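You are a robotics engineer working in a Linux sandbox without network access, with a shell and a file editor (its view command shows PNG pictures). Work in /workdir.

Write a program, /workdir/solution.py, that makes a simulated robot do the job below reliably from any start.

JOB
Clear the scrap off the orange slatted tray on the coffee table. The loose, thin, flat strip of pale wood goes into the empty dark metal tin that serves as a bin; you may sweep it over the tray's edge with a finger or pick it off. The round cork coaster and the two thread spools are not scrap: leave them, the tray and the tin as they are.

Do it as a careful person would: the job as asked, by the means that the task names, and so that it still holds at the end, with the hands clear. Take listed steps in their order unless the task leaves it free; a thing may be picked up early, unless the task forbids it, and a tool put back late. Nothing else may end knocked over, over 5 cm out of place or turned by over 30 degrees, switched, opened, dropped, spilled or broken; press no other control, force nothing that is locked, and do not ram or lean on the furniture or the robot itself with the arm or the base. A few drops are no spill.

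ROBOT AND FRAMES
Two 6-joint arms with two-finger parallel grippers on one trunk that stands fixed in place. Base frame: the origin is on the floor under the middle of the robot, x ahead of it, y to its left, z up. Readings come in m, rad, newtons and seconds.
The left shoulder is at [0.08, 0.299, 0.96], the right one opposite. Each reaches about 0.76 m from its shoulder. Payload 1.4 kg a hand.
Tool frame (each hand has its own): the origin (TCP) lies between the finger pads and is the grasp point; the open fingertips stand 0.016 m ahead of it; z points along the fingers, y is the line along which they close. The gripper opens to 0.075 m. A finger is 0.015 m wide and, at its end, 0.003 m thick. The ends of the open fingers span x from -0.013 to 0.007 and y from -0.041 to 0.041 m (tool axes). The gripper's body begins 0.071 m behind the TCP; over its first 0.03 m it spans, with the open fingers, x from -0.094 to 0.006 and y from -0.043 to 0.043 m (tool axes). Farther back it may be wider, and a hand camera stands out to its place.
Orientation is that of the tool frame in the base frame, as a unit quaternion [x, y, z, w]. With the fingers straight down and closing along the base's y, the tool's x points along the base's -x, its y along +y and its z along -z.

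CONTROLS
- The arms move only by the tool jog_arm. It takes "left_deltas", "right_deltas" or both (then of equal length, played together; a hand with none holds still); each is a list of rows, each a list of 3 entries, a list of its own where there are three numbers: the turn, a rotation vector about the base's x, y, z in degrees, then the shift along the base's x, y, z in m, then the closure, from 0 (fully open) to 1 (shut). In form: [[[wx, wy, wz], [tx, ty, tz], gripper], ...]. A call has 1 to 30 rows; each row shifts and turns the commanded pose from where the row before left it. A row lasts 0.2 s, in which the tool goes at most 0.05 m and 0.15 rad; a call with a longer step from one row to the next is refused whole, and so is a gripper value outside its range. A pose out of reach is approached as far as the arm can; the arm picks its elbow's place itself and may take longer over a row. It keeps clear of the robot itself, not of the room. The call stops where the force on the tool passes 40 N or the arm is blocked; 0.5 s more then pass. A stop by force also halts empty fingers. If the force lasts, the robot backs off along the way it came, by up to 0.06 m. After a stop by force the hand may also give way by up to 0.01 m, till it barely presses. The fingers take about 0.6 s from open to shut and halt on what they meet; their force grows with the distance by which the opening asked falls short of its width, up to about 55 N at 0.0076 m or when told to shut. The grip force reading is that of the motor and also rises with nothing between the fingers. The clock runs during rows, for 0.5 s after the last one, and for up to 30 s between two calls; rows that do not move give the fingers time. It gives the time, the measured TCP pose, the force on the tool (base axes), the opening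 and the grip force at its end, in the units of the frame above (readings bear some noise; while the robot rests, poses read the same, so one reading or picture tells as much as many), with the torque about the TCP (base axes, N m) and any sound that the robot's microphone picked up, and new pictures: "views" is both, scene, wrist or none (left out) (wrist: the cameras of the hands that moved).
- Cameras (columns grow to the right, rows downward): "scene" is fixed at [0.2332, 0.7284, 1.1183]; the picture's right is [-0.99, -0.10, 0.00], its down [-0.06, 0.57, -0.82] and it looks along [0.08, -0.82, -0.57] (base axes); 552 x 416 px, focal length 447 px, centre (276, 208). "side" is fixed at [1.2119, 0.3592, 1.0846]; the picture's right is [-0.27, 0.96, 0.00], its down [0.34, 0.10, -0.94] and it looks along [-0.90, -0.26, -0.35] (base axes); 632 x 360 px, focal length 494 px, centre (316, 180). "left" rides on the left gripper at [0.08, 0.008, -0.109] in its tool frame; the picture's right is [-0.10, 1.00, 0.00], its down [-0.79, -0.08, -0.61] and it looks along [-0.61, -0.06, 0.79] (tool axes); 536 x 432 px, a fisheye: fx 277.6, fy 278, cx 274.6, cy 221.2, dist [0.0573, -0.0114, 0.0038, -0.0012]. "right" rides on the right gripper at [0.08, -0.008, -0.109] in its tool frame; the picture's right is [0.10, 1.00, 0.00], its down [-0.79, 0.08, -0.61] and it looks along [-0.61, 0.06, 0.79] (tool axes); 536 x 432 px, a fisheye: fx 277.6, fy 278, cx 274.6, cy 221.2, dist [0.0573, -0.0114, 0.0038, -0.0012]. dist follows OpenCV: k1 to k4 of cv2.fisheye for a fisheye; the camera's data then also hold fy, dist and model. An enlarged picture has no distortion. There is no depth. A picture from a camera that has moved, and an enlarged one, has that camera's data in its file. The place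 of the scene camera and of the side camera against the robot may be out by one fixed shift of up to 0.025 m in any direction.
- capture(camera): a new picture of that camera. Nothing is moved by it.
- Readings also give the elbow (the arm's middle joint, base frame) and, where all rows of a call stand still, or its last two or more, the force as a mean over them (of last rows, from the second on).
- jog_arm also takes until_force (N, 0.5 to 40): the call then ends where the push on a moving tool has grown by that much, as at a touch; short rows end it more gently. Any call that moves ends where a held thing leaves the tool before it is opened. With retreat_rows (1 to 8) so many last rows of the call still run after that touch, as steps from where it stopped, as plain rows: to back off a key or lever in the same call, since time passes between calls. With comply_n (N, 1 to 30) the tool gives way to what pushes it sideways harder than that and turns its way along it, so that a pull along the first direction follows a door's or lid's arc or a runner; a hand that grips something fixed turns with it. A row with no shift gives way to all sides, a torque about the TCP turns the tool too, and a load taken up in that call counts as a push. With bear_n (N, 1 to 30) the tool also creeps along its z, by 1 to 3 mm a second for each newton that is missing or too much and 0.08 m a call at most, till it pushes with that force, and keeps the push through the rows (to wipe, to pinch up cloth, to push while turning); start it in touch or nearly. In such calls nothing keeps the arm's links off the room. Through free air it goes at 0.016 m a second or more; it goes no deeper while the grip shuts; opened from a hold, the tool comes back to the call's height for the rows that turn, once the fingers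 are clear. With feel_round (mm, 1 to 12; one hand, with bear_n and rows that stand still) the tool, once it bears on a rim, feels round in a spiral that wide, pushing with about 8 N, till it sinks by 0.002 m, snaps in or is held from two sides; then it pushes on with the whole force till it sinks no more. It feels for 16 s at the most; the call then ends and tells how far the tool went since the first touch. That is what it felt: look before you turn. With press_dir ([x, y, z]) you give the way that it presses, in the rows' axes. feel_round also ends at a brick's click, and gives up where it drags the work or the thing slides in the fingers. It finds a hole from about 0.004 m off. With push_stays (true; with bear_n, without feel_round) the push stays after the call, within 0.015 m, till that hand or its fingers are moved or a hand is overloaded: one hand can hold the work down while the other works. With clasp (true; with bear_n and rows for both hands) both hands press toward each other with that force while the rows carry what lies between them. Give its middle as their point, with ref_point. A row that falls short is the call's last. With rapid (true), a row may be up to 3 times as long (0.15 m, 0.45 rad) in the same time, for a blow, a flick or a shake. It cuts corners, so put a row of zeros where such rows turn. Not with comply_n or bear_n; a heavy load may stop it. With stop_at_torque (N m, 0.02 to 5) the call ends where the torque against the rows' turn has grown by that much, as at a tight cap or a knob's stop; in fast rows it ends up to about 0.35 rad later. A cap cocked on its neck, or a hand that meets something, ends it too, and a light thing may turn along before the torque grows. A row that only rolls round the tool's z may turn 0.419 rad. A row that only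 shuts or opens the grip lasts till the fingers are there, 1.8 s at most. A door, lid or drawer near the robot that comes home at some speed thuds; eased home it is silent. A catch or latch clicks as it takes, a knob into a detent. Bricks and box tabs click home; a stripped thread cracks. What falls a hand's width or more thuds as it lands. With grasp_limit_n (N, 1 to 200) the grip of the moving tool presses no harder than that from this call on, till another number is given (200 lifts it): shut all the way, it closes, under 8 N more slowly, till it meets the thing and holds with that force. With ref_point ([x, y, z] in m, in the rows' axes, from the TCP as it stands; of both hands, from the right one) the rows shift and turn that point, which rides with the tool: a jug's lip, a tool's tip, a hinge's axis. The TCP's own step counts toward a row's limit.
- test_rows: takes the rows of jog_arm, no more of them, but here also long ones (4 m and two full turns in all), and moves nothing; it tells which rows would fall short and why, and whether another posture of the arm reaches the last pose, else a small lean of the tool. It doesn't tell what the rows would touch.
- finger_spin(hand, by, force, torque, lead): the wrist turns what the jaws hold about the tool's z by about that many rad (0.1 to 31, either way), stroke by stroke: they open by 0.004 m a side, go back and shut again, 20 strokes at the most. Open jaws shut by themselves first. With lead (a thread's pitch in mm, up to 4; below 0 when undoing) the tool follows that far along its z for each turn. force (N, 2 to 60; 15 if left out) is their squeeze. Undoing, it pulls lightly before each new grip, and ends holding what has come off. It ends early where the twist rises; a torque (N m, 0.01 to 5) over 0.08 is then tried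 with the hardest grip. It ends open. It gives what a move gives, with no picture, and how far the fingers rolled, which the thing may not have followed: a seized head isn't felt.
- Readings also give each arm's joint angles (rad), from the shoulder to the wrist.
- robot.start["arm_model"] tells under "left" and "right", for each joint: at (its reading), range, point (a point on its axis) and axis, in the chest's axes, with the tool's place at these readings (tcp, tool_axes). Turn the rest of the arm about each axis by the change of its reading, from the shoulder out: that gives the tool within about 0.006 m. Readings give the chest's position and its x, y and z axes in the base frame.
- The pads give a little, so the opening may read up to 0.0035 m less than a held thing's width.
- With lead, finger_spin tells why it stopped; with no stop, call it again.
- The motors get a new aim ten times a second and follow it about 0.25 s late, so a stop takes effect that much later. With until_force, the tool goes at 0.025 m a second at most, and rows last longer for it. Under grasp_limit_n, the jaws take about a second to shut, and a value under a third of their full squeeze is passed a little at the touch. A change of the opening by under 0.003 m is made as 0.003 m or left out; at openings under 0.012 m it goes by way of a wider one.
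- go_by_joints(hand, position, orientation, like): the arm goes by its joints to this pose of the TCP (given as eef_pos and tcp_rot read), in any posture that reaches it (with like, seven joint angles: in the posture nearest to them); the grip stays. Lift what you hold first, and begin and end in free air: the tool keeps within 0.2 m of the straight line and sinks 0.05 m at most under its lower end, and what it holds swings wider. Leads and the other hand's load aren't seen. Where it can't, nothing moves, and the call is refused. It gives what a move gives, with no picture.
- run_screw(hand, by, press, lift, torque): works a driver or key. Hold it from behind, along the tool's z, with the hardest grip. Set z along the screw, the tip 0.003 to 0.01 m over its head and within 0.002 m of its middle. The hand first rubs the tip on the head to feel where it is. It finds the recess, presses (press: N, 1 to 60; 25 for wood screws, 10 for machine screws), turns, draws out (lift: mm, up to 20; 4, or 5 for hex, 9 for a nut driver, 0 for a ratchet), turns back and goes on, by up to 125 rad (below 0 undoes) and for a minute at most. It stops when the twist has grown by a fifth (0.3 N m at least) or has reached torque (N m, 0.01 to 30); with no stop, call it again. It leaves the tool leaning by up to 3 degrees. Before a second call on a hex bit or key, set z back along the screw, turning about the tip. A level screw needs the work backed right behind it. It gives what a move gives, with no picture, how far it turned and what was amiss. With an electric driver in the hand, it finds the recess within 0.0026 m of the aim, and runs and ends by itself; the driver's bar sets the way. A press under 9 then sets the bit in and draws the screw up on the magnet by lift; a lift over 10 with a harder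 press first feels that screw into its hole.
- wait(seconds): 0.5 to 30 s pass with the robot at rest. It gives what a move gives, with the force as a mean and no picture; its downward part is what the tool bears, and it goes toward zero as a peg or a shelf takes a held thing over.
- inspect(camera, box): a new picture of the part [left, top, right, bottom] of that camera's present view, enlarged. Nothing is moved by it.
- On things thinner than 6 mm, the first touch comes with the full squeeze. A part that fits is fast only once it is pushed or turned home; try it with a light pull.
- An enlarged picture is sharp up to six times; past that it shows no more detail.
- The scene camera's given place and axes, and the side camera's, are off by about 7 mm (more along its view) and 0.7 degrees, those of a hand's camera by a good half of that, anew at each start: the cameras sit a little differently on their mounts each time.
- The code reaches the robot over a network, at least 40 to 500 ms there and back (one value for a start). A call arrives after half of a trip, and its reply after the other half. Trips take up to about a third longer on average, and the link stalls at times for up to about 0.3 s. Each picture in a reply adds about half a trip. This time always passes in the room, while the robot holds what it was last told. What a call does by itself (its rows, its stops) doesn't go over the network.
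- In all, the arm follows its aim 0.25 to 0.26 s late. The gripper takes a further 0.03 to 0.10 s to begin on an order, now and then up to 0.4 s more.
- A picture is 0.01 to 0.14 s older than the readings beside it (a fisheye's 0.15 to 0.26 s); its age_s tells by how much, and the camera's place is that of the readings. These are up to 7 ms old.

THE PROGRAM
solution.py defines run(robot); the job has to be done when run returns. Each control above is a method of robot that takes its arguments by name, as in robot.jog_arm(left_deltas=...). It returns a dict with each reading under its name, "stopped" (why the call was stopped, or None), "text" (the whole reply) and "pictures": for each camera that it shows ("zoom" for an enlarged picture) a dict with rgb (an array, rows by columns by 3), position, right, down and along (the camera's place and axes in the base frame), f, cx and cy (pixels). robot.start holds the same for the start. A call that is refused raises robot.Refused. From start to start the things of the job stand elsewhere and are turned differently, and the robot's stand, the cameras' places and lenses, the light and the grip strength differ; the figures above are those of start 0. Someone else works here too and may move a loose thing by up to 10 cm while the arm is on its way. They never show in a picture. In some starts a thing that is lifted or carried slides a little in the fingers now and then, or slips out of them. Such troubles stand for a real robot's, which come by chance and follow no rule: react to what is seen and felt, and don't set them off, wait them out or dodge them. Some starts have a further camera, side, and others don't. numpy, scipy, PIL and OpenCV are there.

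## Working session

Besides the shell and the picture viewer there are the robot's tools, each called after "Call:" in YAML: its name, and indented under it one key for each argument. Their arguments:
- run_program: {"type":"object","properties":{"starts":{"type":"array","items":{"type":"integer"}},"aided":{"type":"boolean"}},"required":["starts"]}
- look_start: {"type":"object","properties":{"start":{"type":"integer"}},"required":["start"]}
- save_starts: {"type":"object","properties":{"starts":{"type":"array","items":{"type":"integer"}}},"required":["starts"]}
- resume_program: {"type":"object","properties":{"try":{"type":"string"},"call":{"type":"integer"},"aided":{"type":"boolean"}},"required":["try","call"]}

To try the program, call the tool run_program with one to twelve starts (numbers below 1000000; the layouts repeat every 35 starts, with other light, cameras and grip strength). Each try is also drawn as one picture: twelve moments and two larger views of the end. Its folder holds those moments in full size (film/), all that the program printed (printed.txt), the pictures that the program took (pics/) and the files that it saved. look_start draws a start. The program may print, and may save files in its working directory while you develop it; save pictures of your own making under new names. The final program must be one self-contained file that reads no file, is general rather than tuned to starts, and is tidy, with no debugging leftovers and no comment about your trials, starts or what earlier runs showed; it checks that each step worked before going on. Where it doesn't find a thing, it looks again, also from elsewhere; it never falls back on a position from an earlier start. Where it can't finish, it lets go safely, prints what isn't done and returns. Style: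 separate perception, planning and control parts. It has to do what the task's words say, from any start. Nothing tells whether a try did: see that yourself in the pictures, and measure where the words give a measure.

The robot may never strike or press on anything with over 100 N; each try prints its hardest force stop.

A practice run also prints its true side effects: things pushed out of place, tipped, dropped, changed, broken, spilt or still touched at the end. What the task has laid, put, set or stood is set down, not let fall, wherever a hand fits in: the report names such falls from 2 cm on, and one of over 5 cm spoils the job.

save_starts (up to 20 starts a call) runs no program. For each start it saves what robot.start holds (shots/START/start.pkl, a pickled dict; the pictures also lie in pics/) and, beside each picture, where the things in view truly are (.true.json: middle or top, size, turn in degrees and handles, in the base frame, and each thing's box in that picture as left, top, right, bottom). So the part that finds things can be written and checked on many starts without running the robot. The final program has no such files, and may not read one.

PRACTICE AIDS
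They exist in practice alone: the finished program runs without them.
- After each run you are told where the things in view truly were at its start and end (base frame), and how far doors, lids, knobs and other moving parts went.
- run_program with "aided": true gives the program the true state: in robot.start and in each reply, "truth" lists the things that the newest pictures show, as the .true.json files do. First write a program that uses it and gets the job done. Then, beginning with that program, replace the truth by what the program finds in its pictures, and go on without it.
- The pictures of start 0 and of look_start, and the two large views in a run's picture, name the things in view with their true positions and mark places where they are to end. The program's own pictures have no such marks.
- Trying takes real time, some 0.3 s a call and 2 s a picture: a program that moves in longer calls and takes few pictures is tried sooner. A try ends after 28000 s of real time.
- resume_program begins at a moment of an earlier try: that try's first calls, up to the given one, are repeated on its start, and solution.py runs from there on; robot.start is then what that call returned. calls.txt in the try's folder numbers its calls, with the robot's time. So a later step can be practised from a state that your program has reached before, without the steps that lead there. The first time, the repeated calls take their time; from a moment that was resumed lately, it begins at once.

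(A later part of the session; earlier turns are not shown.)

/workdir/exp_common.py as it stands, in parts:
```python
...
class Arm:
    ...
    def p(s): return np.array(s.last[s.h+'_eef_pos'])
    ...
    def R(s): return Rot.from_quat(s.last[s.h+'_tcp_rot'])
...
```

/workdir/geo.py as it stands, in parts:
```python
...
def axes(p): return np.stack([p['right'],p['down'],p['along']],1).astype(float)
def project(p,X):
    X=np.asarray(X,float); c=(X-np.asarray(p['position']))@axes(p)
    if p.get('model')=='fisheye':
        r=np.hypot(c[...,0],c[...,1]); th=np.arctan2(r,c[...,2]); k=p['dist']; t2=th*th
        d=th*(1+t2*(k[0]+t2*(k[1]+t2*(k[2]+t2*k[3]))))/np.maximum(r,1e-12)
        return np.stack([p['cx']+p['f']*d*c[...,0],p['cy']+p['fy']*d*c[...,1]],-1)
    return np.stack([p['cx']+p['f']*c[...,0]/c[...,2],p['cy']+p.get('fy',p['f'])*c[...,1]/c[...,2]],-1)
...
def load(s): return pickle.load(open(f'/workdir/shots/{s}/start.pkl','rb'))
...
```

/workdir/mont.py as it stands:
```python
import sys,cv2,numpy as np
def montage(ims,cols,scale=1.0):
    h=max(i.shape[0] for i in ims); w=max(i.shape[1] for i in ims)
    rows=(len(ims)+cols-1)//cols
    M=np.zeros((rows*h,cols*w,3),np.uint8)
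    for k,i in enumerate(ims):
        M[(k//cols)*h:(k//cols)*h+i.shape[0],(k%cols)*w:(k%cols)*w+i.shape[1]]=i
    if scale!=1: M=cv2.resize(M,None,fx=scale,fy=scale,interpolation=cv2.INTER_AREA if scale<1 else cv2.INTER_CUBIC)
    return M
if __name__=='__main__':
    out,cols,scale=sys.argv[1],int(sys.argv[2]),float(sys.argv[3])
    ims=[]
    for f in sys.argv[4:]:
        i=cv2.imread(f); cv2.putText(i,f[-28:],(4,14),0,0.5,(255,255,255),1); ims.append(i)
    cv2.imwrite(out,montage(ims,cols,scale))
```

```bash
cd /workdir; python3 -c "
from geo import *
from mont import montage
L=dict(pickle.load(open('runs/005_start4/log.pkl','rb')))
ims=[]
for name,k,ax,ext,res in[('a',0,0,(-0.16,0.14,-0.27,0.04),0.0005),('b',0,1,(-0.15,0.15,-0.27,0.04),0.0005),('c',0,1,(-0.15,0.15,-0.27,0.04),0.0005),('a',1,0,(-0.07,0.05,-0.08,0.04),0.0002),('b',1,1,(-0.06,0.06,-0.08,0.04),0.0002),('d',1,1,(-0.06,0.06,-0.08,0.04),0.0002)]:
    z=L['zoom%s%d'%(name,k)]; p=z['pictures']['zoom']; P,q=z['pose']; R=Rot.from_quat(q)
    a,b=np.meshgrid(np.arange(ext[0],ext[1],res),np.arange(ext[2],ext[3],res))
    X=np.zeros(a.shape+(3,)); X[...,ax]=a; X[...,2]=b
    uv=project(p,X@R.as_matrix().T+P).astype(np.float32)
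    im=cv2.remap(p['rgb'][...,::-1],uv[...,0],uv[...,1],cv2.INTER_CUBIC)
    im=(255*(im/255.)**0.55).astype(np.uint8)
    g=0.02 if k==0 else 0.01
    for v in np.arange(-0.3,0.3,g):
        x=int(round((v-ext[0])/res)); y=int(round((v-ext[2])/res)); c=(0,0,255) if abs(v)<1e-6 else (255,200,0)
        ov=im.copy(); cv2.line(ov,(x,0),(x,999),c,1); cv2.line(ov,(0,y),(999,y),c,1); im=cv2.addWeighted(im,.5,ov,.5,0)
    ims.append(im)
cv2.imwrite('v/a.png',montage(ims,3))
"
```

```text
(no output)
```

View /workdir/v/a.png

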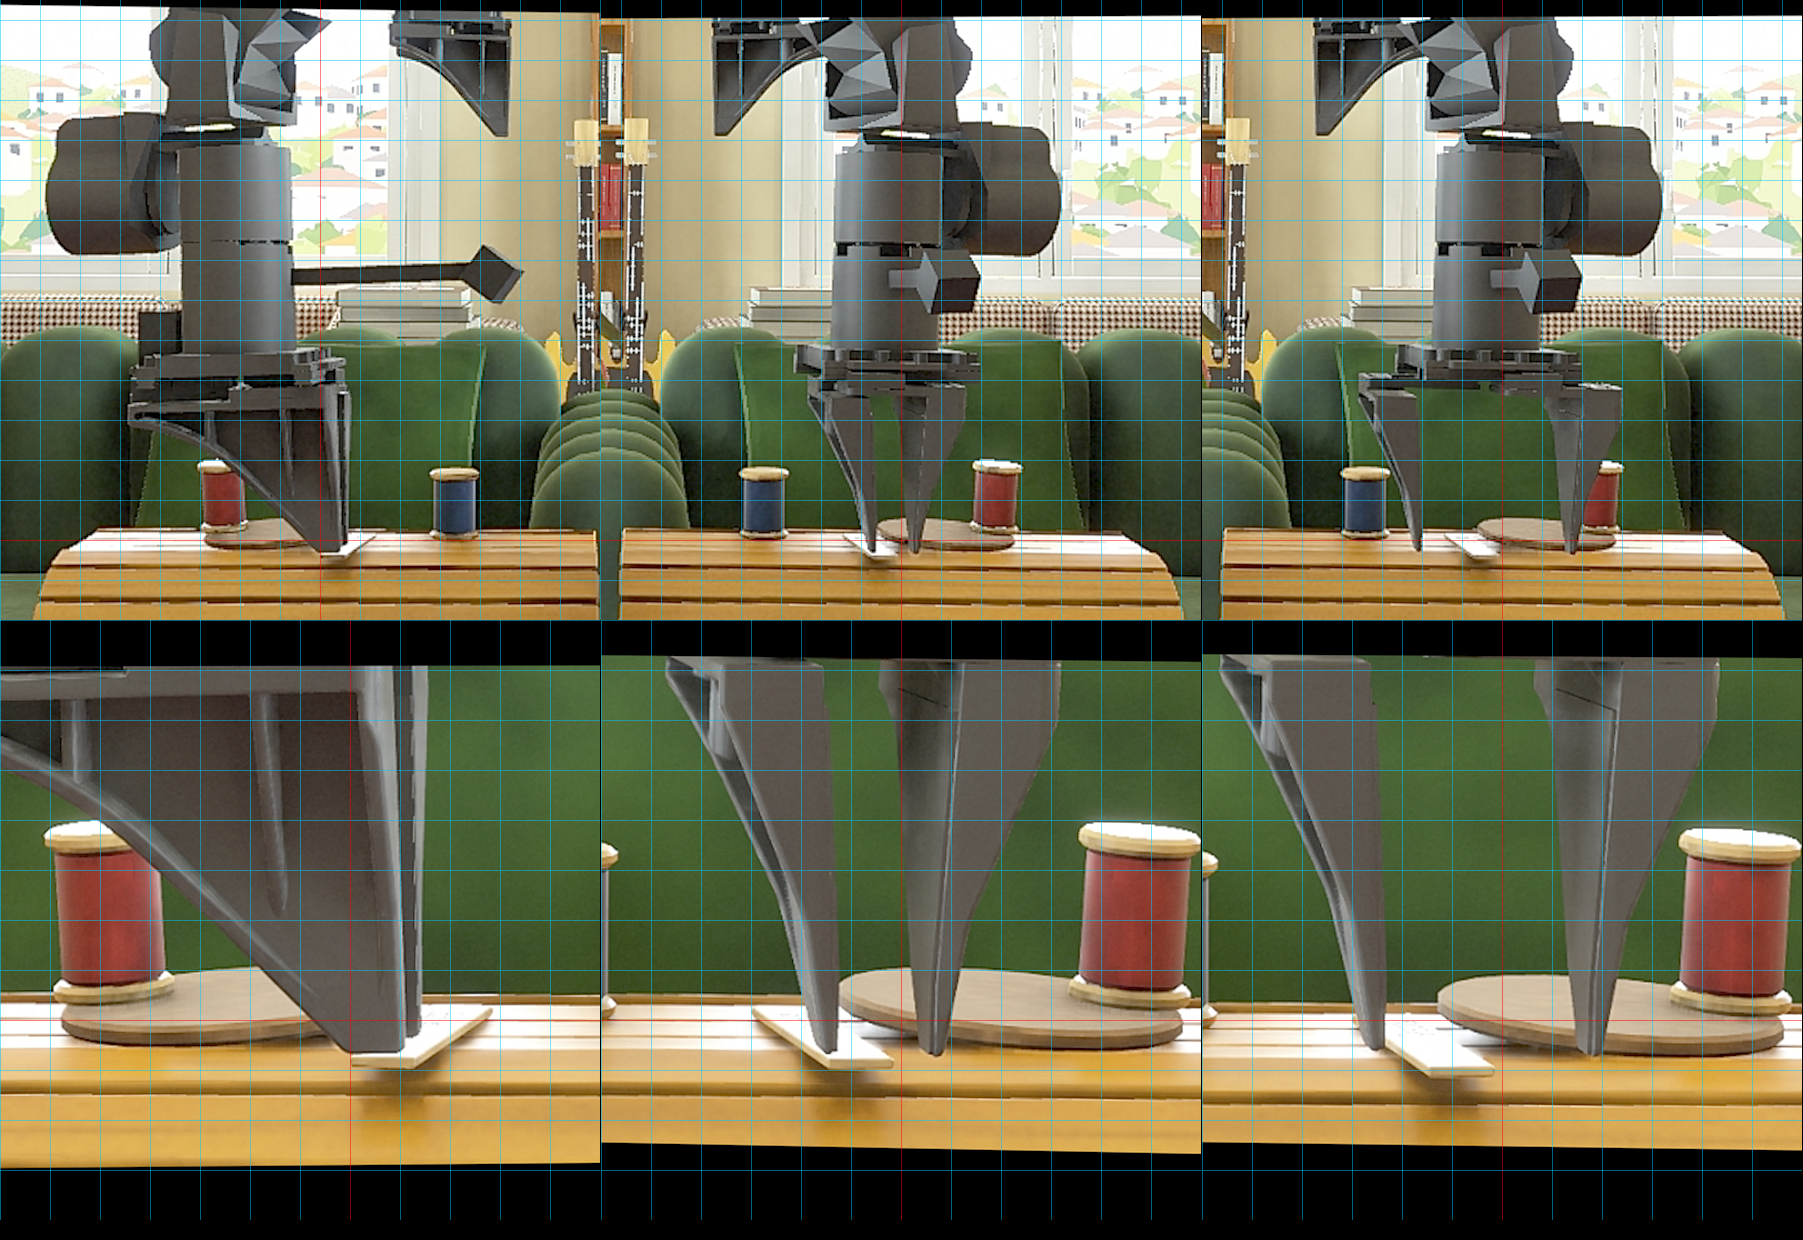

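```bash
cd /workdir; cat > t1.py <<'E'
from geo import *
from mont import montage
import itertools
ims=[]
lo=np.array([-0.18,-0.42,0.77]); hi=np.array([0.14,0.42,0.85])
for s,c in[(4,'side'),(5,'side'),(7,'scene'),(2,'scene'),(8,'side'),(11,'side')]:
    p=load(s)['pictures'][c]; im=p['rgb'][...,::-1].copy(); im=(255*(im/255.)**0.6).astype(np.uint8)
    C=np.array(list(itertools.product(*zip(lo,hi))))
    for a,b in itertools.combinations(C,2):
        if (a!=b).sum()==1:
            uv=project(p,np.array([a,b])); cv2.line(im,tuple(uv[0].astype(int)),tuple(uv[1].astype(int)),(0,255,255),1)
    for z in(0.3,0.5,0.7):
        t=np.linspace(0,6.3,40); uv=project(p,np.stack([0.075*np.cos(t),0.075*np.sin(t),z+0*t],1)); cv2.polylines(im,[uv.astype(np.int32)],True,(255,255,0))
    ims.append(im)
cv2.imwrite('v/a.png',montage(ims,3))
E
python3 t1.py
```

```text
(no output)
```

View /workdir/v/a.png

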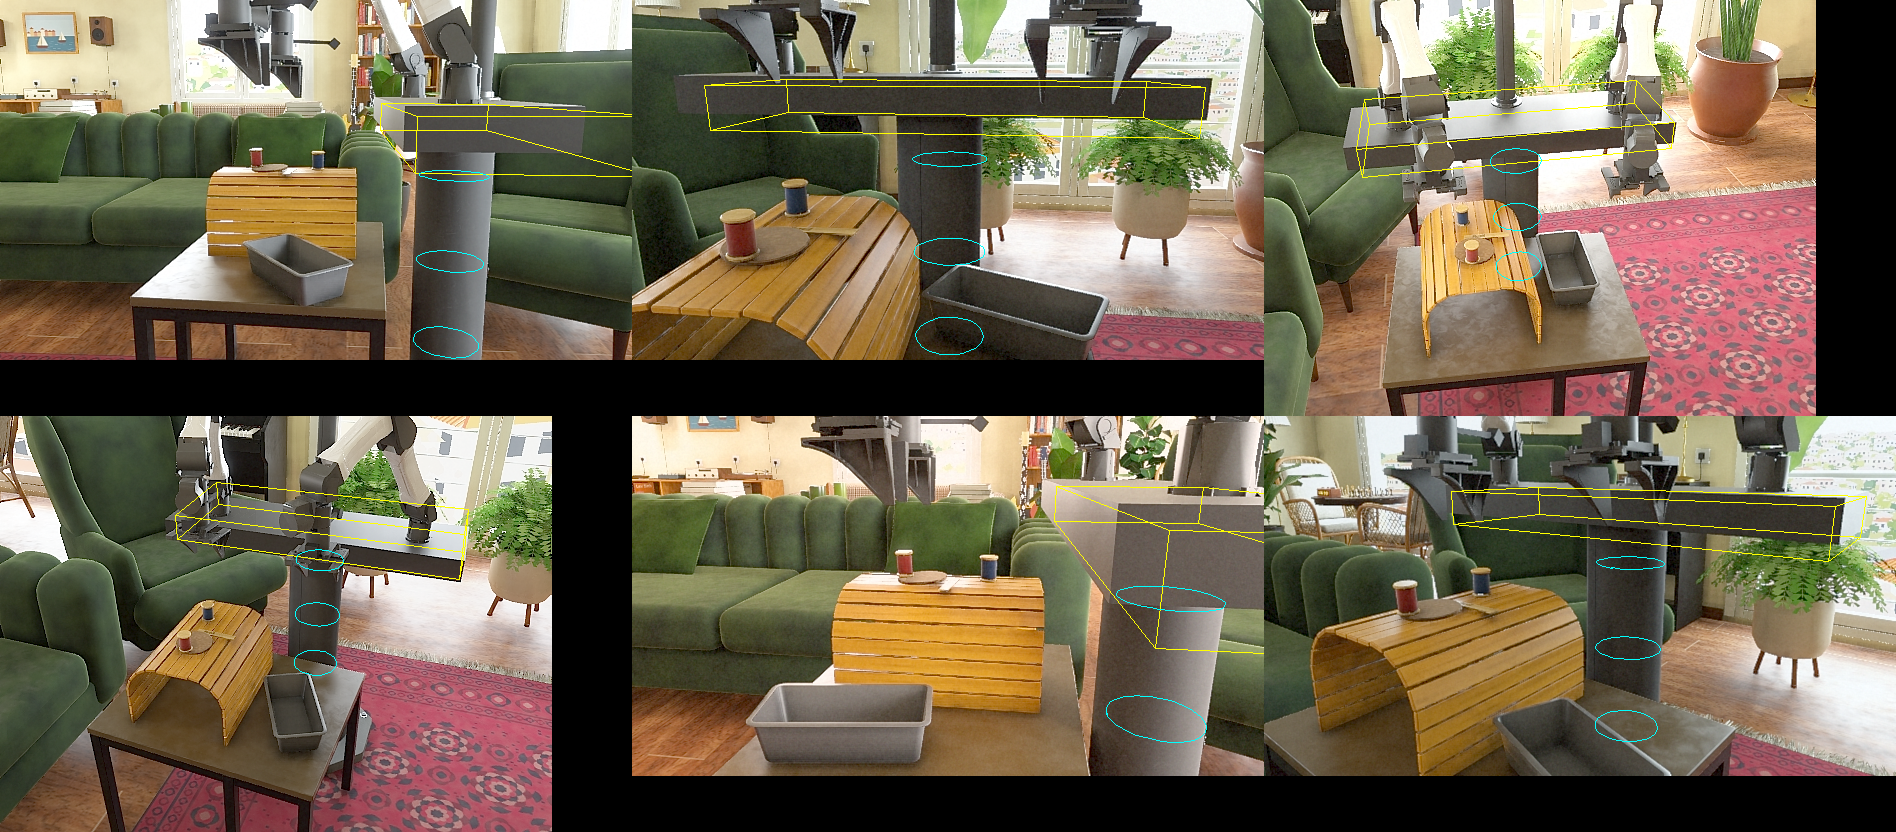

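```bash
cd /workdir; cat > kin.py <<'E'
import numpy as np
from scipy.spatial.transform import Rotation as Rot
UP=np.array([0,0,1.])
def unit(v): return v/np.linalg.norm(v,axis=-1,keepdims=True)
def dot(a,b): return (a*b).sum(-1)
def wrap(a): return (a+np.pi)%(2*np.pi)-np.pi
def hand_axes(yaw,pitch=0,roll=0):
    y,p,r=np.broadcast_arrays(yaw,pitch,roll)
    e=np.stack([y,-p,r],-1)
    return Rot.from_euler('ZYX',e.reshape(-1,3),degrees=True).as_matrix().reshape(y.shape+(3,3))@np.diag([-1.,1,-1])
class Kin:
    def __init__(s,start,hand='left'):
        m=start['arm_model'][hand]; chest=np.array(start['chest position'])
        P=np.array(m['point'])+chest; A=np.array(m['axis']); at=np.array(m['at'])
        s.limits=np.array(m['range'])[[0,1,3,4,5,6]]
        s.foot=P[0]*[1,1,0]; radial=np.cross(A[1],UP)
        s.sh=np.array([(P[1]-P[0])@radial,P[1,2]])
        W=P[5]+A[5]*((P[6]-P[5])@A[5])
        links=np.array([P[3]-P[1],P[4]-P[3],W-P[4]])
        s.len=np.linalg.norm(links,axis=1)
        s.zero=wrap(np.diff(np.arctan2(links@radial,links[:,2]),prepend=0)-at[[1,3,4]])
        s.wrist=np.array(m['tool_axes'])@(W-chest-m['tcp'])
        s.sign=A[0,2]
    def solve(s,p,R):
        x,z=R[...,0],R[...,2]
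        W=p+R@s.wrist
        radial=unit((W-s.foot)*[1,1,0]); n=np.cross(UP,radial)
        d=unit(z-n*dot(z,n)[...,None])
        j5=W-s.len[2]*d
        r=dot(j5-s.foot,radial)-s.sh[0]; h=j5[...,2]-s.sh[1]
        D=np.hypot(r,h); a,b=s.len[:2]
        bend=np.arccos(np.clip((D*D-a*a-b*b)/(2*a*b),-1,1))
        up=np.arctan2(r,h)-np.arctan2(b*np.sin(bend),a+b*np.cos(bend))
        a6=np.cross(d,n)
        q=np.stack([s.sign*np.arctan2(radial[...,1],radial[...,0]),up-s.zero[0],bend-s.zero[1],
            wrap(np.arctan2(dot(d,radial),d[...,2])-up-bend-s.zero[2]),np.pi/2+np.arcsin(dot(z,n)),
            np.arctan2(dot(np.cross(-a6,x),-z),dot(-a6,x))],-1)
        return q,a+b-D
if __name__=='__main__':
    from geo import *
    np.set_printoptions(precision=3,suppress=True,linewidth=200)
    K=Kin(load(0)); print(K.len,K.zero,K.wrist,K.sh)
    for tag,l in pickle.load(open('runs/004_start2/log.pkl','rb')):
        if 'left_eef_pos' in l:
            q,sp=K.solve(np.array(l['left_eef_pos']),Rot.from_quat(l['left_tcp_rot']).as_matrix()); print(tag,q,np.array(l['left_joint angles'])[[0,1,3,4,5,6]]-q,round(sp,3))
    for tx in(.35,.4,.45):
        for ty in(-.09,-.14,-.19):
            tip=np.array([tx-0.01,ty+0.062,0.67]); th=np.arange(0,50,5); R=hand_axes(-94,th)
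            q,sp=K.solve(tip-0.016*R[...,2],R); q2,sp2=K.solve(tip-0.016*R[...,2]+[0,0,.08],R)
            print(tx,ty,np.minimum(sp,sp2))
E
python3 kin.py
```

```text
[0.264 0.252 0.074] [ 0.    -0.24   0.239] [-0.044  0.    -0.166] [0.02 0.96]
start [0.497 0.605 1.458 1.073 1.576 0.493] [-0.001 -0.003  0.001 -0.001 -0.    -0.001] 0.093
park [0.496 0.605 1.458 1.074 1.576 0.492] [-0.    -0.003  0.001 -0.002 -0.    -0.   ] 0.093
surveyA [ 0.48   0.368  1.644  1.136  1.566 -1.086] [ 0.    -0.001  0.    -0.     0.001 -0.001] 0.122
surveyB [ 0.823  1.032  0.567  1.525  1.569 -0.753] [-0.001  0.003 -0.007  0.004 -0.002 -0.001] 0.007
hi [ 0.827  1.072  0.515  1.523  1.57  -0.752] [-0.     0.001 -0.004  0.002 -0.001 -0.   ] 0.005
mid [ 0.841  1.163  0.43   1.515  1.57  -0.75 ] [ 0.    -0.002  0.005 -0.002  0.001  0.001] 0.002
low [ 0.847  1.226  0.364  1.505  1.571 -0.747] [-0.001 -0.003  0.004 -0.002  0.002 -0.   ] 0.001
lift [ 0.847  1.221  0.374  1.507  1.573 -0.746] [-0.001 -0.001  0.001 -0.001  0.    -0.001] 0.001
overtin [0.458 1.072 1.092 0.994 1.555 0.895] [ 0.001 -0.    -0.001  0.001  0.002  0.002] 0.046
overtin2 [0.459 1.286 1.032 0.807 1.563 0.915] [ 0.    -0.    -0.001  0.001 -0.001  0.   ] 0.04
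overtin3 [0.463 1.491 0.915 0.731 1.567 0.923] [ 0.     0.001 -0.004  0.004 -0.     0.   ] 0.029
up [0.459 1.135 1.061 0.955 1.566 0.921] [ 0.     0.003 -0.005  0.003  0.001  0.001] 0.043
0.35 -0.09 [0.07  0.087 0.103 0.119 0.135 0.15  0.164 0.177 0.188 0.198]
0.35 -0.14 [0.029 0.047 0.064 0.081 0.098 0.115 0.13  0.144 0.157 0.169]
0.35 -0.19 [-0.013  0.005  0.023  0.041  0.059  0.077  0.093  0.108  0.122  0.135]
0.4 -0.09 [0.039 0.054 0.069 0.084 0.098 0.112 0.125 0.136 0.147 0.156]
0.4 -0.14 [0.    0.017 0.033 0.049 0.064 0.08  0.094 0.107 0.119 0.13 ]
0.4 -0.19 [-0.04  -0.023 -0.006  0.011  0.028  0.044  0.06   0.074  0.087  0.099]
0.45 -0.09 [0.005 0.019 0.032 0.046 0.059 0.072 0.084 0.094 0.103 0.111]
0.45 -0.14 [-0.031 -0.016 -0.001  0.013  0.028  0.042  0.055  0.067  0.078  0.088]
0.45 -0.19 [-0.07  -0.053 -0.037 -0.022 -0.006  0.009  0.024  0.037  0.049  0.06 ]
```

```bash
cd /workdir; python3 -c "
from geo import *
from mont import montage
A=[];B=[]
for s in [1, 2, 3, 4, 5, 6, 8, 10, 14, 15, 17, 33]:
    LL=pickle.load(open(f'runs/004_start{s}/log.pkl','rb')); L=dict(LL)
    A.append(L['surveyA']['pictures']['left']['rgb'][:330,:,::-1])
    if s in (2,17): print(s,[(t,[x['centre'][:2] for x in l['truth'] if x['name']=='loaf tin']) for t,l in LL])
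    if s in (1,3,4,5,6,8,14,15,33): B.append(L['zoomlow']['pictures']['zoom']['rgb'][...,::-1])
cv2.imwrite('v/a.png',montage(A,4,0.9)); cv2.imwrite('v/b.png',montage(B,5,0.7))
"
```

```text
2 [('start', [[0.494, 0.076]]), ('park', [[0.494, 0.076]]), ('surveyA', [[0.494, 0.076]]), ('surveyB', [[0.494, 0.076]]), ('hi', [[0.494, 0.076]]), ('mid', [[0.494, 0.076]]), ('zoommid', [[0.494, 0.076]]), ('low', [[0.494, 0.076]]), ('zoomlow', [[0.494, 0.076]]), ('lift', [[0.494, 0.076]]), ('overtin', [[0.494, 0.076]]), ('overtin2', [[0.494, 0.076]]), ('overtin3', [[0.435, 0.099]]), ('up', [[0.435, 0.099]])]
17 [('start', [[0.488, 0.193]]), ('park', [[0.488, 0.193]]), ('surveyA', [[0.488, 0.193]]), ('surveyB', [[0.488, 0.193]]), ('hi', [[0.488, 0.193]]), ('mid', [[0.488, 0.193]]), ('zoommid', [[0.488, 0.193]]), ('low', [[0.488, 0.193]]), ('zoomlow', [[0.488, 0.193]]), ('lift', [[0.488, 0.193]]), ('overtin', [[0.488, 0.193]]), ('overtin2', [[0.488, 0.193]]), ('overtin3', [[0.438, 0.163]]), ('up', [[0.438, 0.163]])]
```

View /workdir/v/a.png

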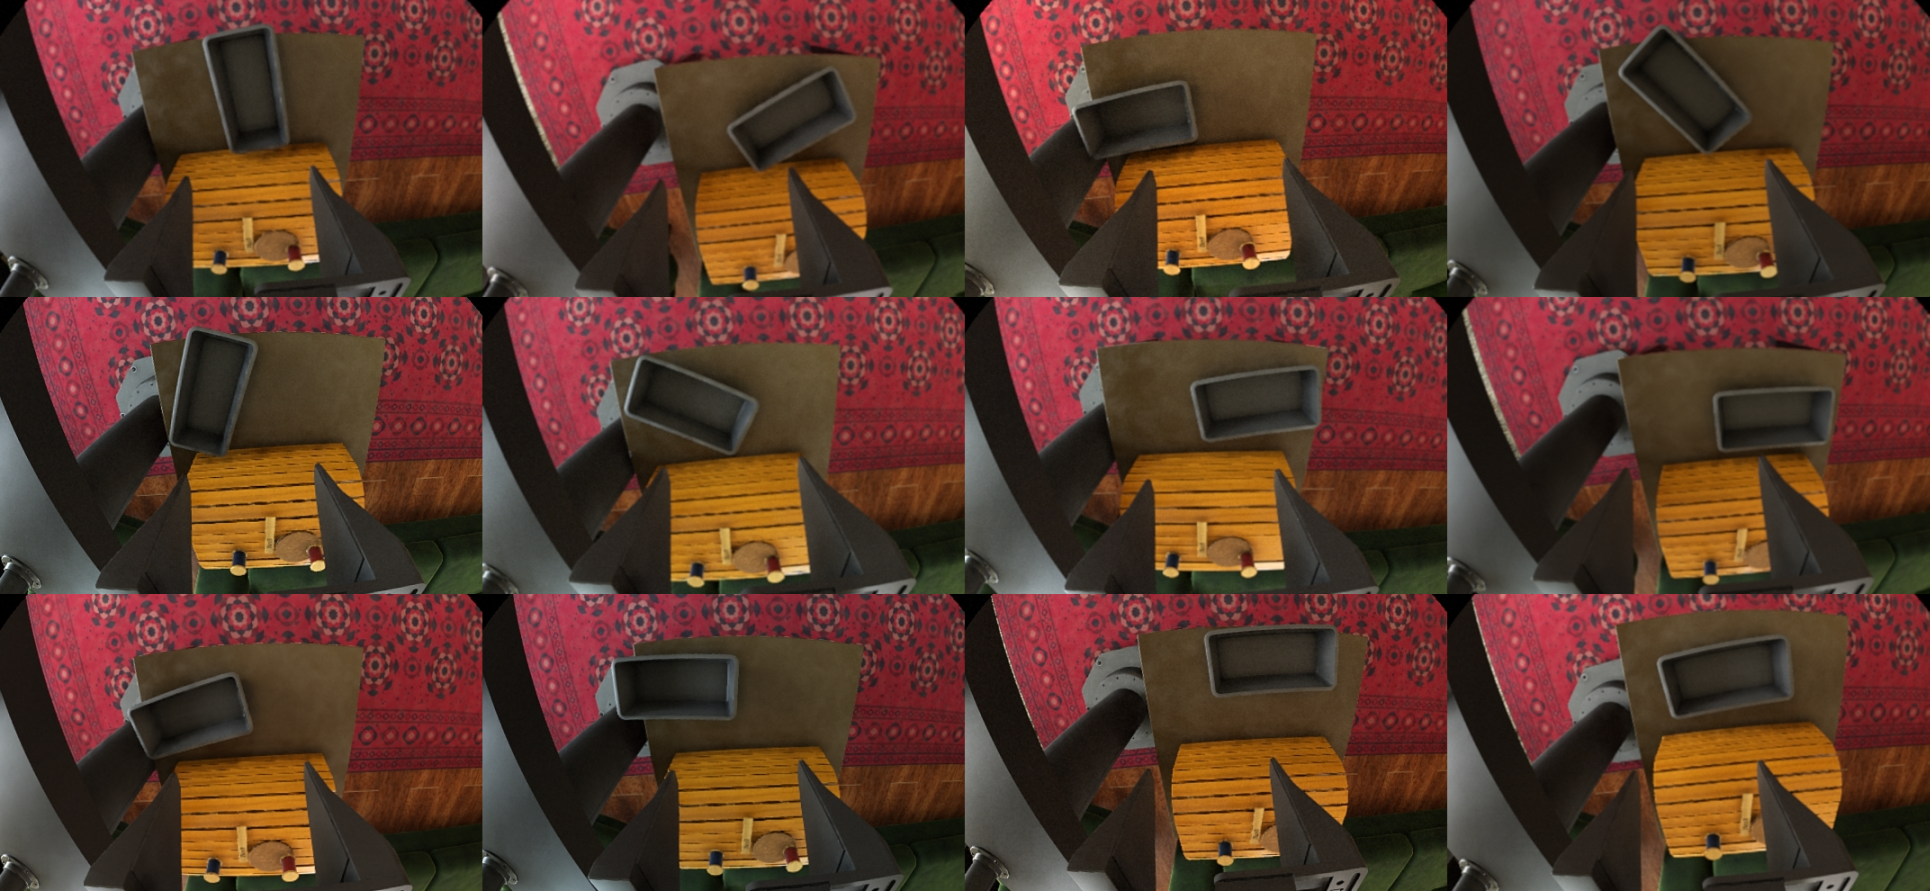

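View /workdir/v/b.png

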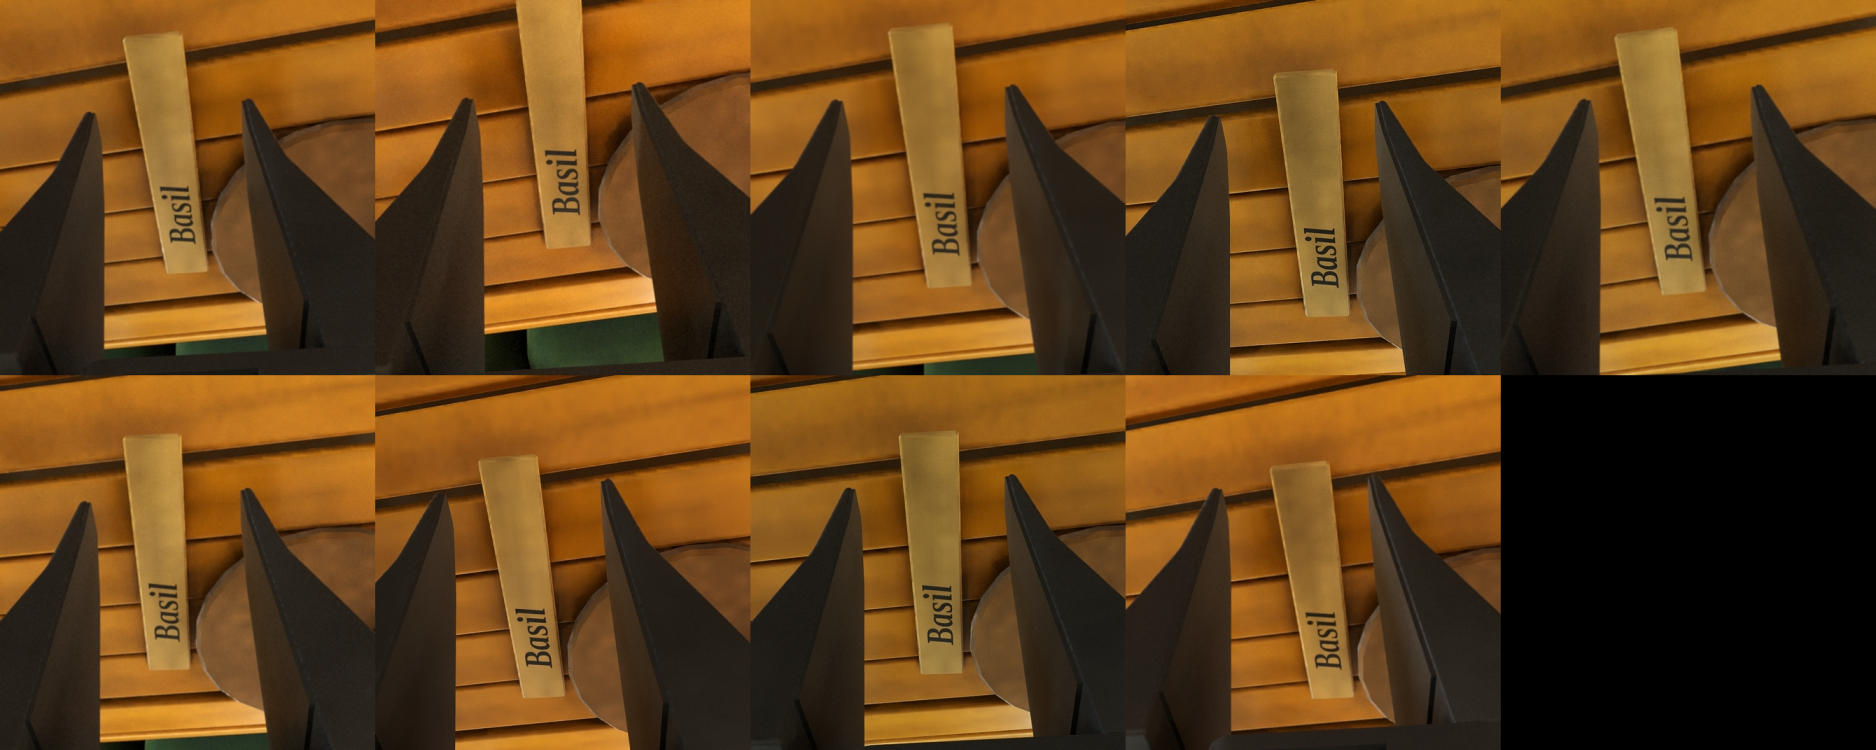

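```bash
cd /workdir; python3 -c "
from geo import *
from mont import montage
ims=[]
for s,tag in[(1,'overtin2'),(6,'overtin2'),(33,'overtin3'),(2,'overtin3'),(15,'overtin'),(10,'overtin3')]:
    L=dict(pickle.load(open(f'runs/004_start{s}/log.pkl','rb'))); p=L[tag]['pictures']['left']
    ims.append((255*(p['rgb'][...,::-1]/255.)**0.7).astype(np.uint8))
for s,c in[(8,'side'),(4,'scene'),(3,'scene')]:
    p=load(s)['pictures'][c]; t=[t for t in json.load(open(f'shots/{s}/pics/000_{c}.true.json'))['things'] if 'tin' in t['name']][0]; b=t['box']
    im=p['rgb'][max(b[1]-5,0):b[3]+5,max(0,b[0]-5):b[2]+5,::-1]; ims.append(cv2.resize((255*(im/255.)**0.7).astype(np.uint8),None,fx=536/im.shape[1],fy=536/im.shape[1],interpolation=cv2.INTER_CUBIC)[:432])
cv2.imwrite('v/a.png',montage(ims,3))
"
```

```text
(no output)
```

View /workdir/v/a.png

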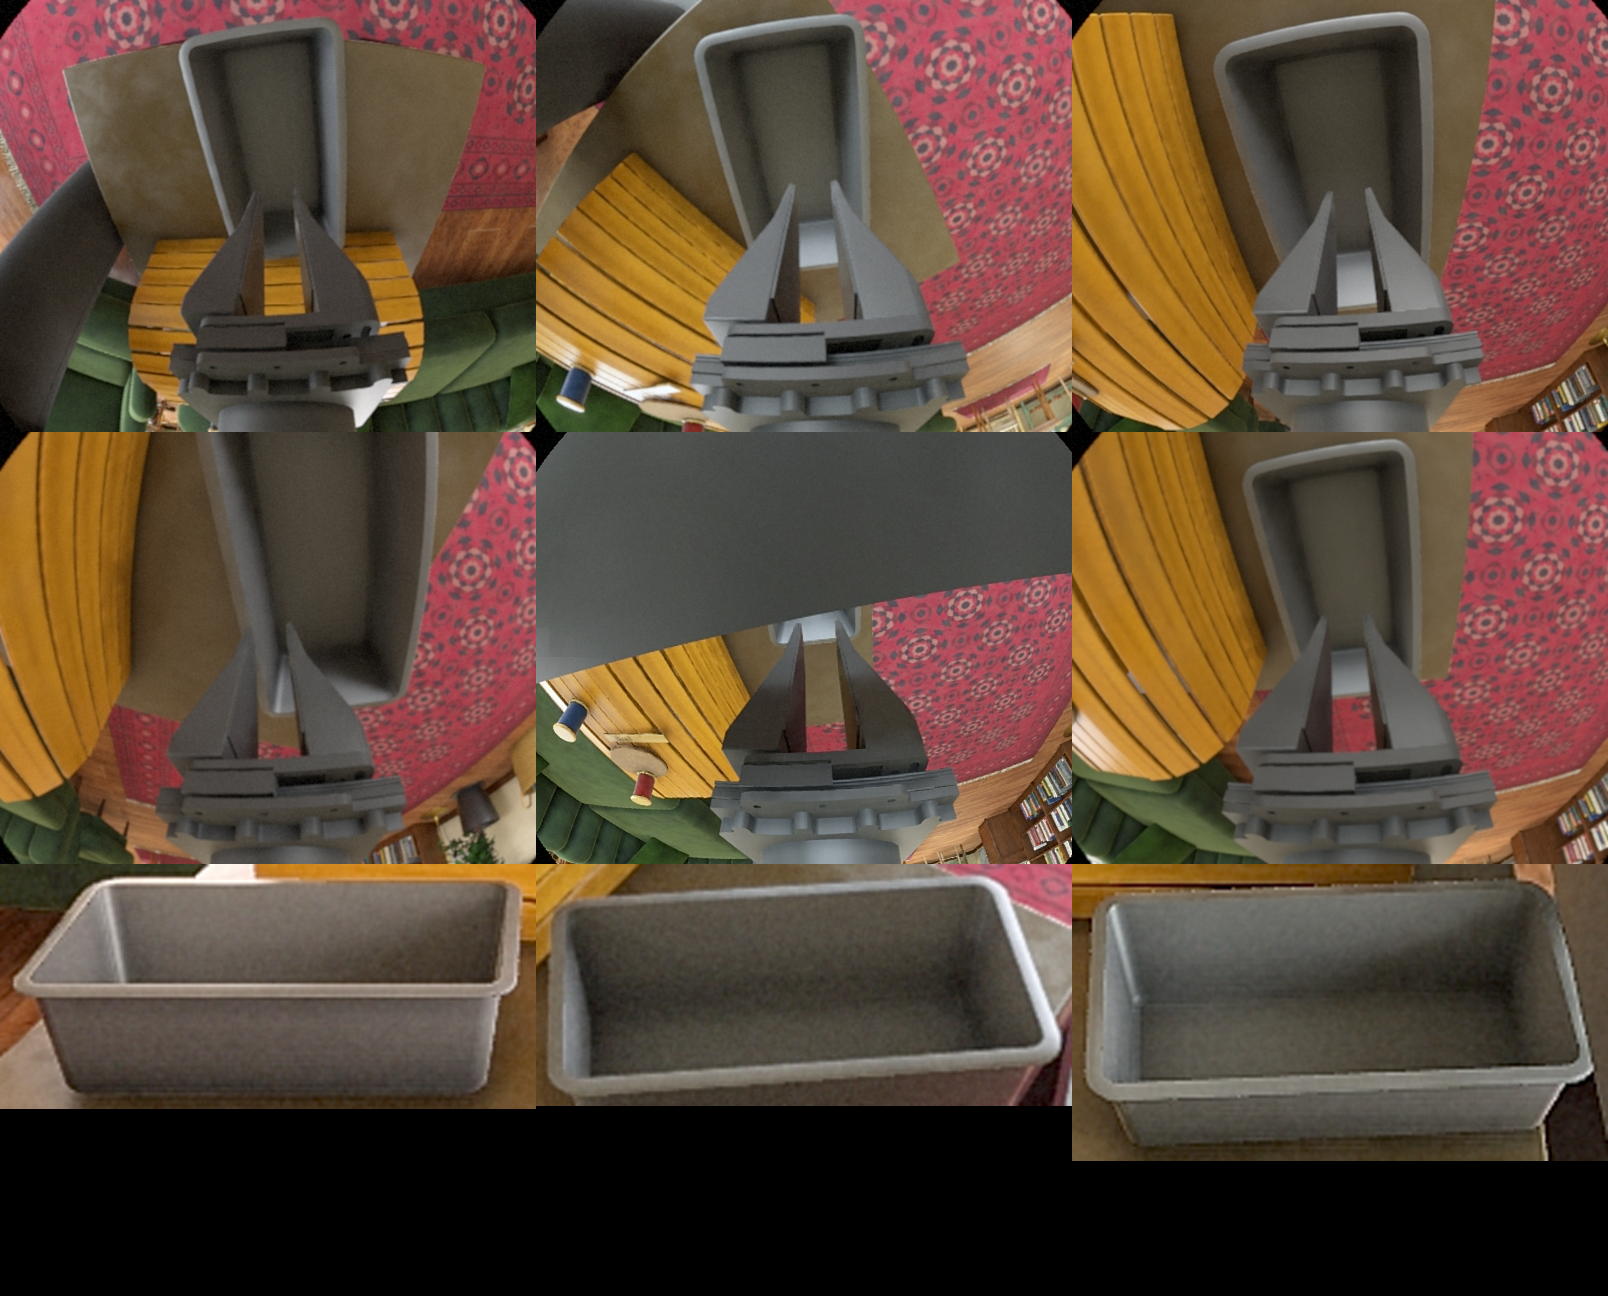

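```bash
mkdir -p /workdir/src; cd /workdir; cat > src/a_head.py <<'E'
"""Takes the wooden strip off the slatted tray and lays it into the tin, with the left hand."""
import itertools
from dataclasses import dataclass, replace

import cv2
import numpy as np
from scipy.optimize import least_squares
from scipy.spatial.transform import Rotation

# --------------------------------------------------------------------------- shapes (m, degrees)

UP = np.array([0.0, 0.0, 1.0])

STRIP_LENGTH, STRIP_WIDTH, STRIP_THICKNESS = 0.110, 0.018, 0.003
TIN_RIM = np.array([0.250, 0.130])
TIN_FLOOR = np.array([0.205, 0.090])
TIN_LIP, TIN_CORNER, TIN_DEPTH, TIN_HEIGHT = 0.009, 0.016, 0.066, 0.070
TRAY_HEIGHT = 0.194

FULL_OPENING = 0.075
TIP = np.array([0.0, 0.0, 0.016])
# Sections through a finger, from its tip: tool z, back x, front x, thickness.
FINGER = np.array([[0.016, -0.005, 0.005, 0.003], [-0.009, -0.030, 0.006, 0.008],
                   [-0.046, -0.070, 0.006, 0.020], [-0.064, -0.094, 0.006, 0.024]])
BEAM = np.array([[-0.09, -0.44, 0.79], [0.16, 0.44, 0.855]])
COLUMN_RADIUS = 0.085


class GiveUp(Exception):
    """The job can't be carried on."""


def unit(v):
    return v / np.maximum(np.linalg.norm(v, axis=-1, keepdims=True), 1e-12)


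def dot(a, b):
    return (a * b).sum(-1)


def wrap(angle, period=360.0):
    return (angle + period / 2) % period - period / 2


def turn(vector):
    """Rotation matrix of a rotation vector in degrees."""
    return Rotation.from_rotvec(vector, degrees=True).as_matrix()


def heading(yaw):
    a = np.radians(yaw)
    return np.stack([np.cos(a), np.sin(a), np.zeros_like(a)], -1)


def box_corners(low, high):
    return np.array(list(itertools.product(*zip(low, high))))


@dataclass
class Thing:
    """Where a thing is: the middle of its top, and its axes (x lengthwise, z up)."""
    centre: np.ndarray
    axes: np.ndarray

    @property
    def yaw(self):
        return np.degrees(np.arctan2(self.axes[1, 0], self.axes[0, 0]))

    def world(self, points):
        return points @ self.axes.T + self.centre

    def local(self, points):
        return (points - self.centre) @ self.axes
E
cat > src/b_perc.py <<'E'


# --------------------------------------------------------------------------- perception

def finger_points(opening, side):
    """Corners of one finger in the tool frame, section by section."""
    return np.array([[[x, side * (opening / 2 + y), z] for x in (back, front) for y in (0, thick)]
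                     for z, back, front, thick in FINGER])


class View:
    """A picture of the hand camera, with the hand as it stood.

    mount corrects the camera's seat on the hand: a shift and a turn, both in tool axes.
    lean is the turn that takes the hand's read orientation to its true one.
    """

    def __init__(self, picture, tcp, tool, opening, mount, lean):
        self.picture, self.tcp, self.read_tool, self.opening = picture, tcp, tool, opening
        self.mount, self.lean = mount, lean
        self.rgb = picture['rgb'].astype(np.float32)
        self.focal = np.array([picture['f'], picture.get('fy', picture['f'])])
        self.middle = np.array([picture['cx'], picture['cy']]) - 0.5
        self.dist = picture['dist'] if picture.get('model') == 'fisheye' else None
        seat = np.stack([picture['right'], picture['down'], picture['along']], 1)
        self.tool = lean @ tool
        self.position = tcp + self.tool @ (tool.T @ (picture['position'] - tcp) + mount[:3])
        self.axes = self.tool @ turn(mount[3:]) @ tool.T @ seat
        self.clear = self._clear_pixels()

    def corrected(self, mount=None, lean=None):
        return View(self.picture, self.tcp, self.read_tool, self.opening,
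                    self.mount if mount is None else mount, self.lean if lean is None else lean)

    def project(self, points):
        c = (points - self.position) @ self.axes
        if self.dist is None:
            return self.middle + self.focal * c[..., :2] / np.maximum(c[..., 2:], 1e-6)
        angle = np.arctan2(np.hypot(c[..., 0], c[..., 1]), c[..., 2])
        bent = np.minimum(angle, 1.5) ** 2
        radius = angle * (1 + bent * np.polyval(self.dist[::-1], bent))
        return self.middle + self.focal * unit(c[..., :2]) * radius[..., None]

    def on_hand(self, points):
        return self.tcp + points @ self.tool.T

    def sample(self, image, pixels, smooth=True):
        grid = np.clip(pixels, -1e4, 1e4).astype(np.float32).reshape(-1, pixels.shape[-2], 2)
        mode = cv2.INTER_LINEAR if smooth else cv2.INTER_NEAREST
        values = cv2.remap(image, grid, None, mode, borderMode=cv2.BORDER_CONSTANT)
        return values.reshape(pixels.shape[:-1] + image.shape[2:])

    def sees(self, points):
        """Which points are in the picture and hidden by no part of the robot."""
        free = self.sample(self.clear, self.project(points), smooth=False) > 0
        ray = points - self.position
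        ray[np.abs(ray) < 1e-9] = 1e-9
        a, b = (BEAM[0] - 0.01 - self.position) / ray, (BEAM[1] + 0.01 - self.position) / ray
        enter, leave = np.minimum(a, b).max(-1), np.maximum(a, b).min(-1)
        return free & ~((enter < leave) & (leave > 0) & (enter < 1))

    def _clear_pixels(self):
        clear = np.full(self.rgb.shape[:2], 255, np.uint8)
        wide = max(0.045, self.opening / 2 + 0.03)
        parts = [box_corners([-0.1, -wide, -0.09], [0.006, wide, -0.062])]
        for side in (-1, 1):
            sections = finger_points(self.opening, side)
            parts += [np.vstack(pair) for pair in zip(sections, sections[1:])]
        for corners in parts:
            dense = np.linspace(corners[:, None], corners[None], 5).reshape(-1, 3)
            outline = np.clip(self.project(self.on_hand(dense)), -1e4, 1e4).astype(np.int32)
            cv2.fillConvexPoly(clear, cv2.convexHull(outline), 0)
        clear[self.rgb.max(2) < 4] = 0
        size = 2 * int(0.012 * self.focal[0]) + 1
        return cv2.erode(clear, np.ones((size, size), np.uint8), borderValue=0)


def fit_outline(view, feature, outline, guess, spread, reaches, contrast, masked=True):
    """Fits parameters so that an outline lies on edges where the feature falls by contrast or more.

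    outline(parameters) gives points, and for each a second point just outside of it.
    spread is how far each parameter is expected from guess; reaches are search widths in pixels.
    Returns the parameters, and for each point whether it is seen and whether it lies on an edge.
    """
    zoom = max(1.0, view.focal[0] / 280)
    feature = cv2.GaussianBlur(feature, (0, 0), 0.5 * zoom)
    params = np.array(guess, float)
    for reach in reaches:
        points, outside = outline(params)
        pixels = view.project(points)
        along = view.project(points + 1e-3 * unit(np.cross(outside - points, UP))) - pixels
        normal = view.project(outside) - pixels
        if masked:
            normal -= unit(along) * dot(normal, unit(along))[:, None]
        normal = unit(normal)
        seen = view.sees(points) if masked else np.ones(len(points), bool)
        steps = np.arange(-reach, reach + 0.1, 0.25) * zoom
        line = pixels[:, None] + steps[:, None] * normal[:, None]
        gap = 1.25 * zoom * normal[:, None]
        drop = view.sample(feature, line - gap) - view.sample(feature, line + gap)
        if masked:
            drop[view.sample(view.clear, line, smooth=False) == 0] = 0
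        best = np.argmax(drop * (1 - 0.5 * (steps / steps[-1]) ** 2), axis=1)
        near = np.abs(steps - steps[best][:, None]) <= 1.5 * zoom
        peak = np.where(near, drop, 0).max(1)
        weight = np.where(near, np.maximum(drop - 0.6 * peak[:, None], 0), 0) + 1e-9 * near
        edge = pixels + normal * (dot(weight, steps) / weight.sum(1))[:, None]
        found = seen & (peak > contrast)
        slack = zoom * max(0.4, reach / 8)

        def misses(p):
            return dot(view.project(outline(p)[0]) - edge, normal)

        def residuals(scaled):
            miss = misses(guess + scaled * spread)[found] / slack
            return np.r_[np.sign(miss) * np.sqrt(np.log1p(miss ** 2)), scaled]

        params = guess + spread * least_squares(residuals, (params - guess) / spread, max_nfev=30).x
    return params, seen, found & (np.abs(misses(params)) < 1.2 * zoom)
E
cat > t2.py <<'E'
exec(open('src/a_head.py').read()+open('src/b_perc.py').read())
import pickle
from mont import montage
ims=[]
for s in [1,3,5,6,14,33]:
    L=dict(pickle.load(open(f'runs/004_start{s}/log.pkl','rb'))); l=L['low']; z=L['zoomlow']['pictures']['zoom']
    R=Rotation.from_quat(l['left_tcp_rot']).as_matrix()
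    v=View(z,np.array(l['left_eef_pos']),R,l['left_grip_width'],np.zeros(6),np.eye(3))
    im=(255*(z['rgb'][...,::-1]/255.)**0.5).astype(np.uint8)
    for side in(-1,1):
        F=finger_points(v.opening,side)
        for k in range(4): cv2.polylines(im,[v.project(v.on_hand(F[:,k])).astype(np.int32)],False,(255,255,0))
        for k in range(4): cv2.polylines(im,[v.project(v.on_hand(F[k][[0,1,3,2]])).astype(np.int32)],True,(0,255,0))
    ims.append(im)
cv2.imwrite('v/a.png',montage(ims,3))
E
python3 t2.py
```

```text
(no output)
```

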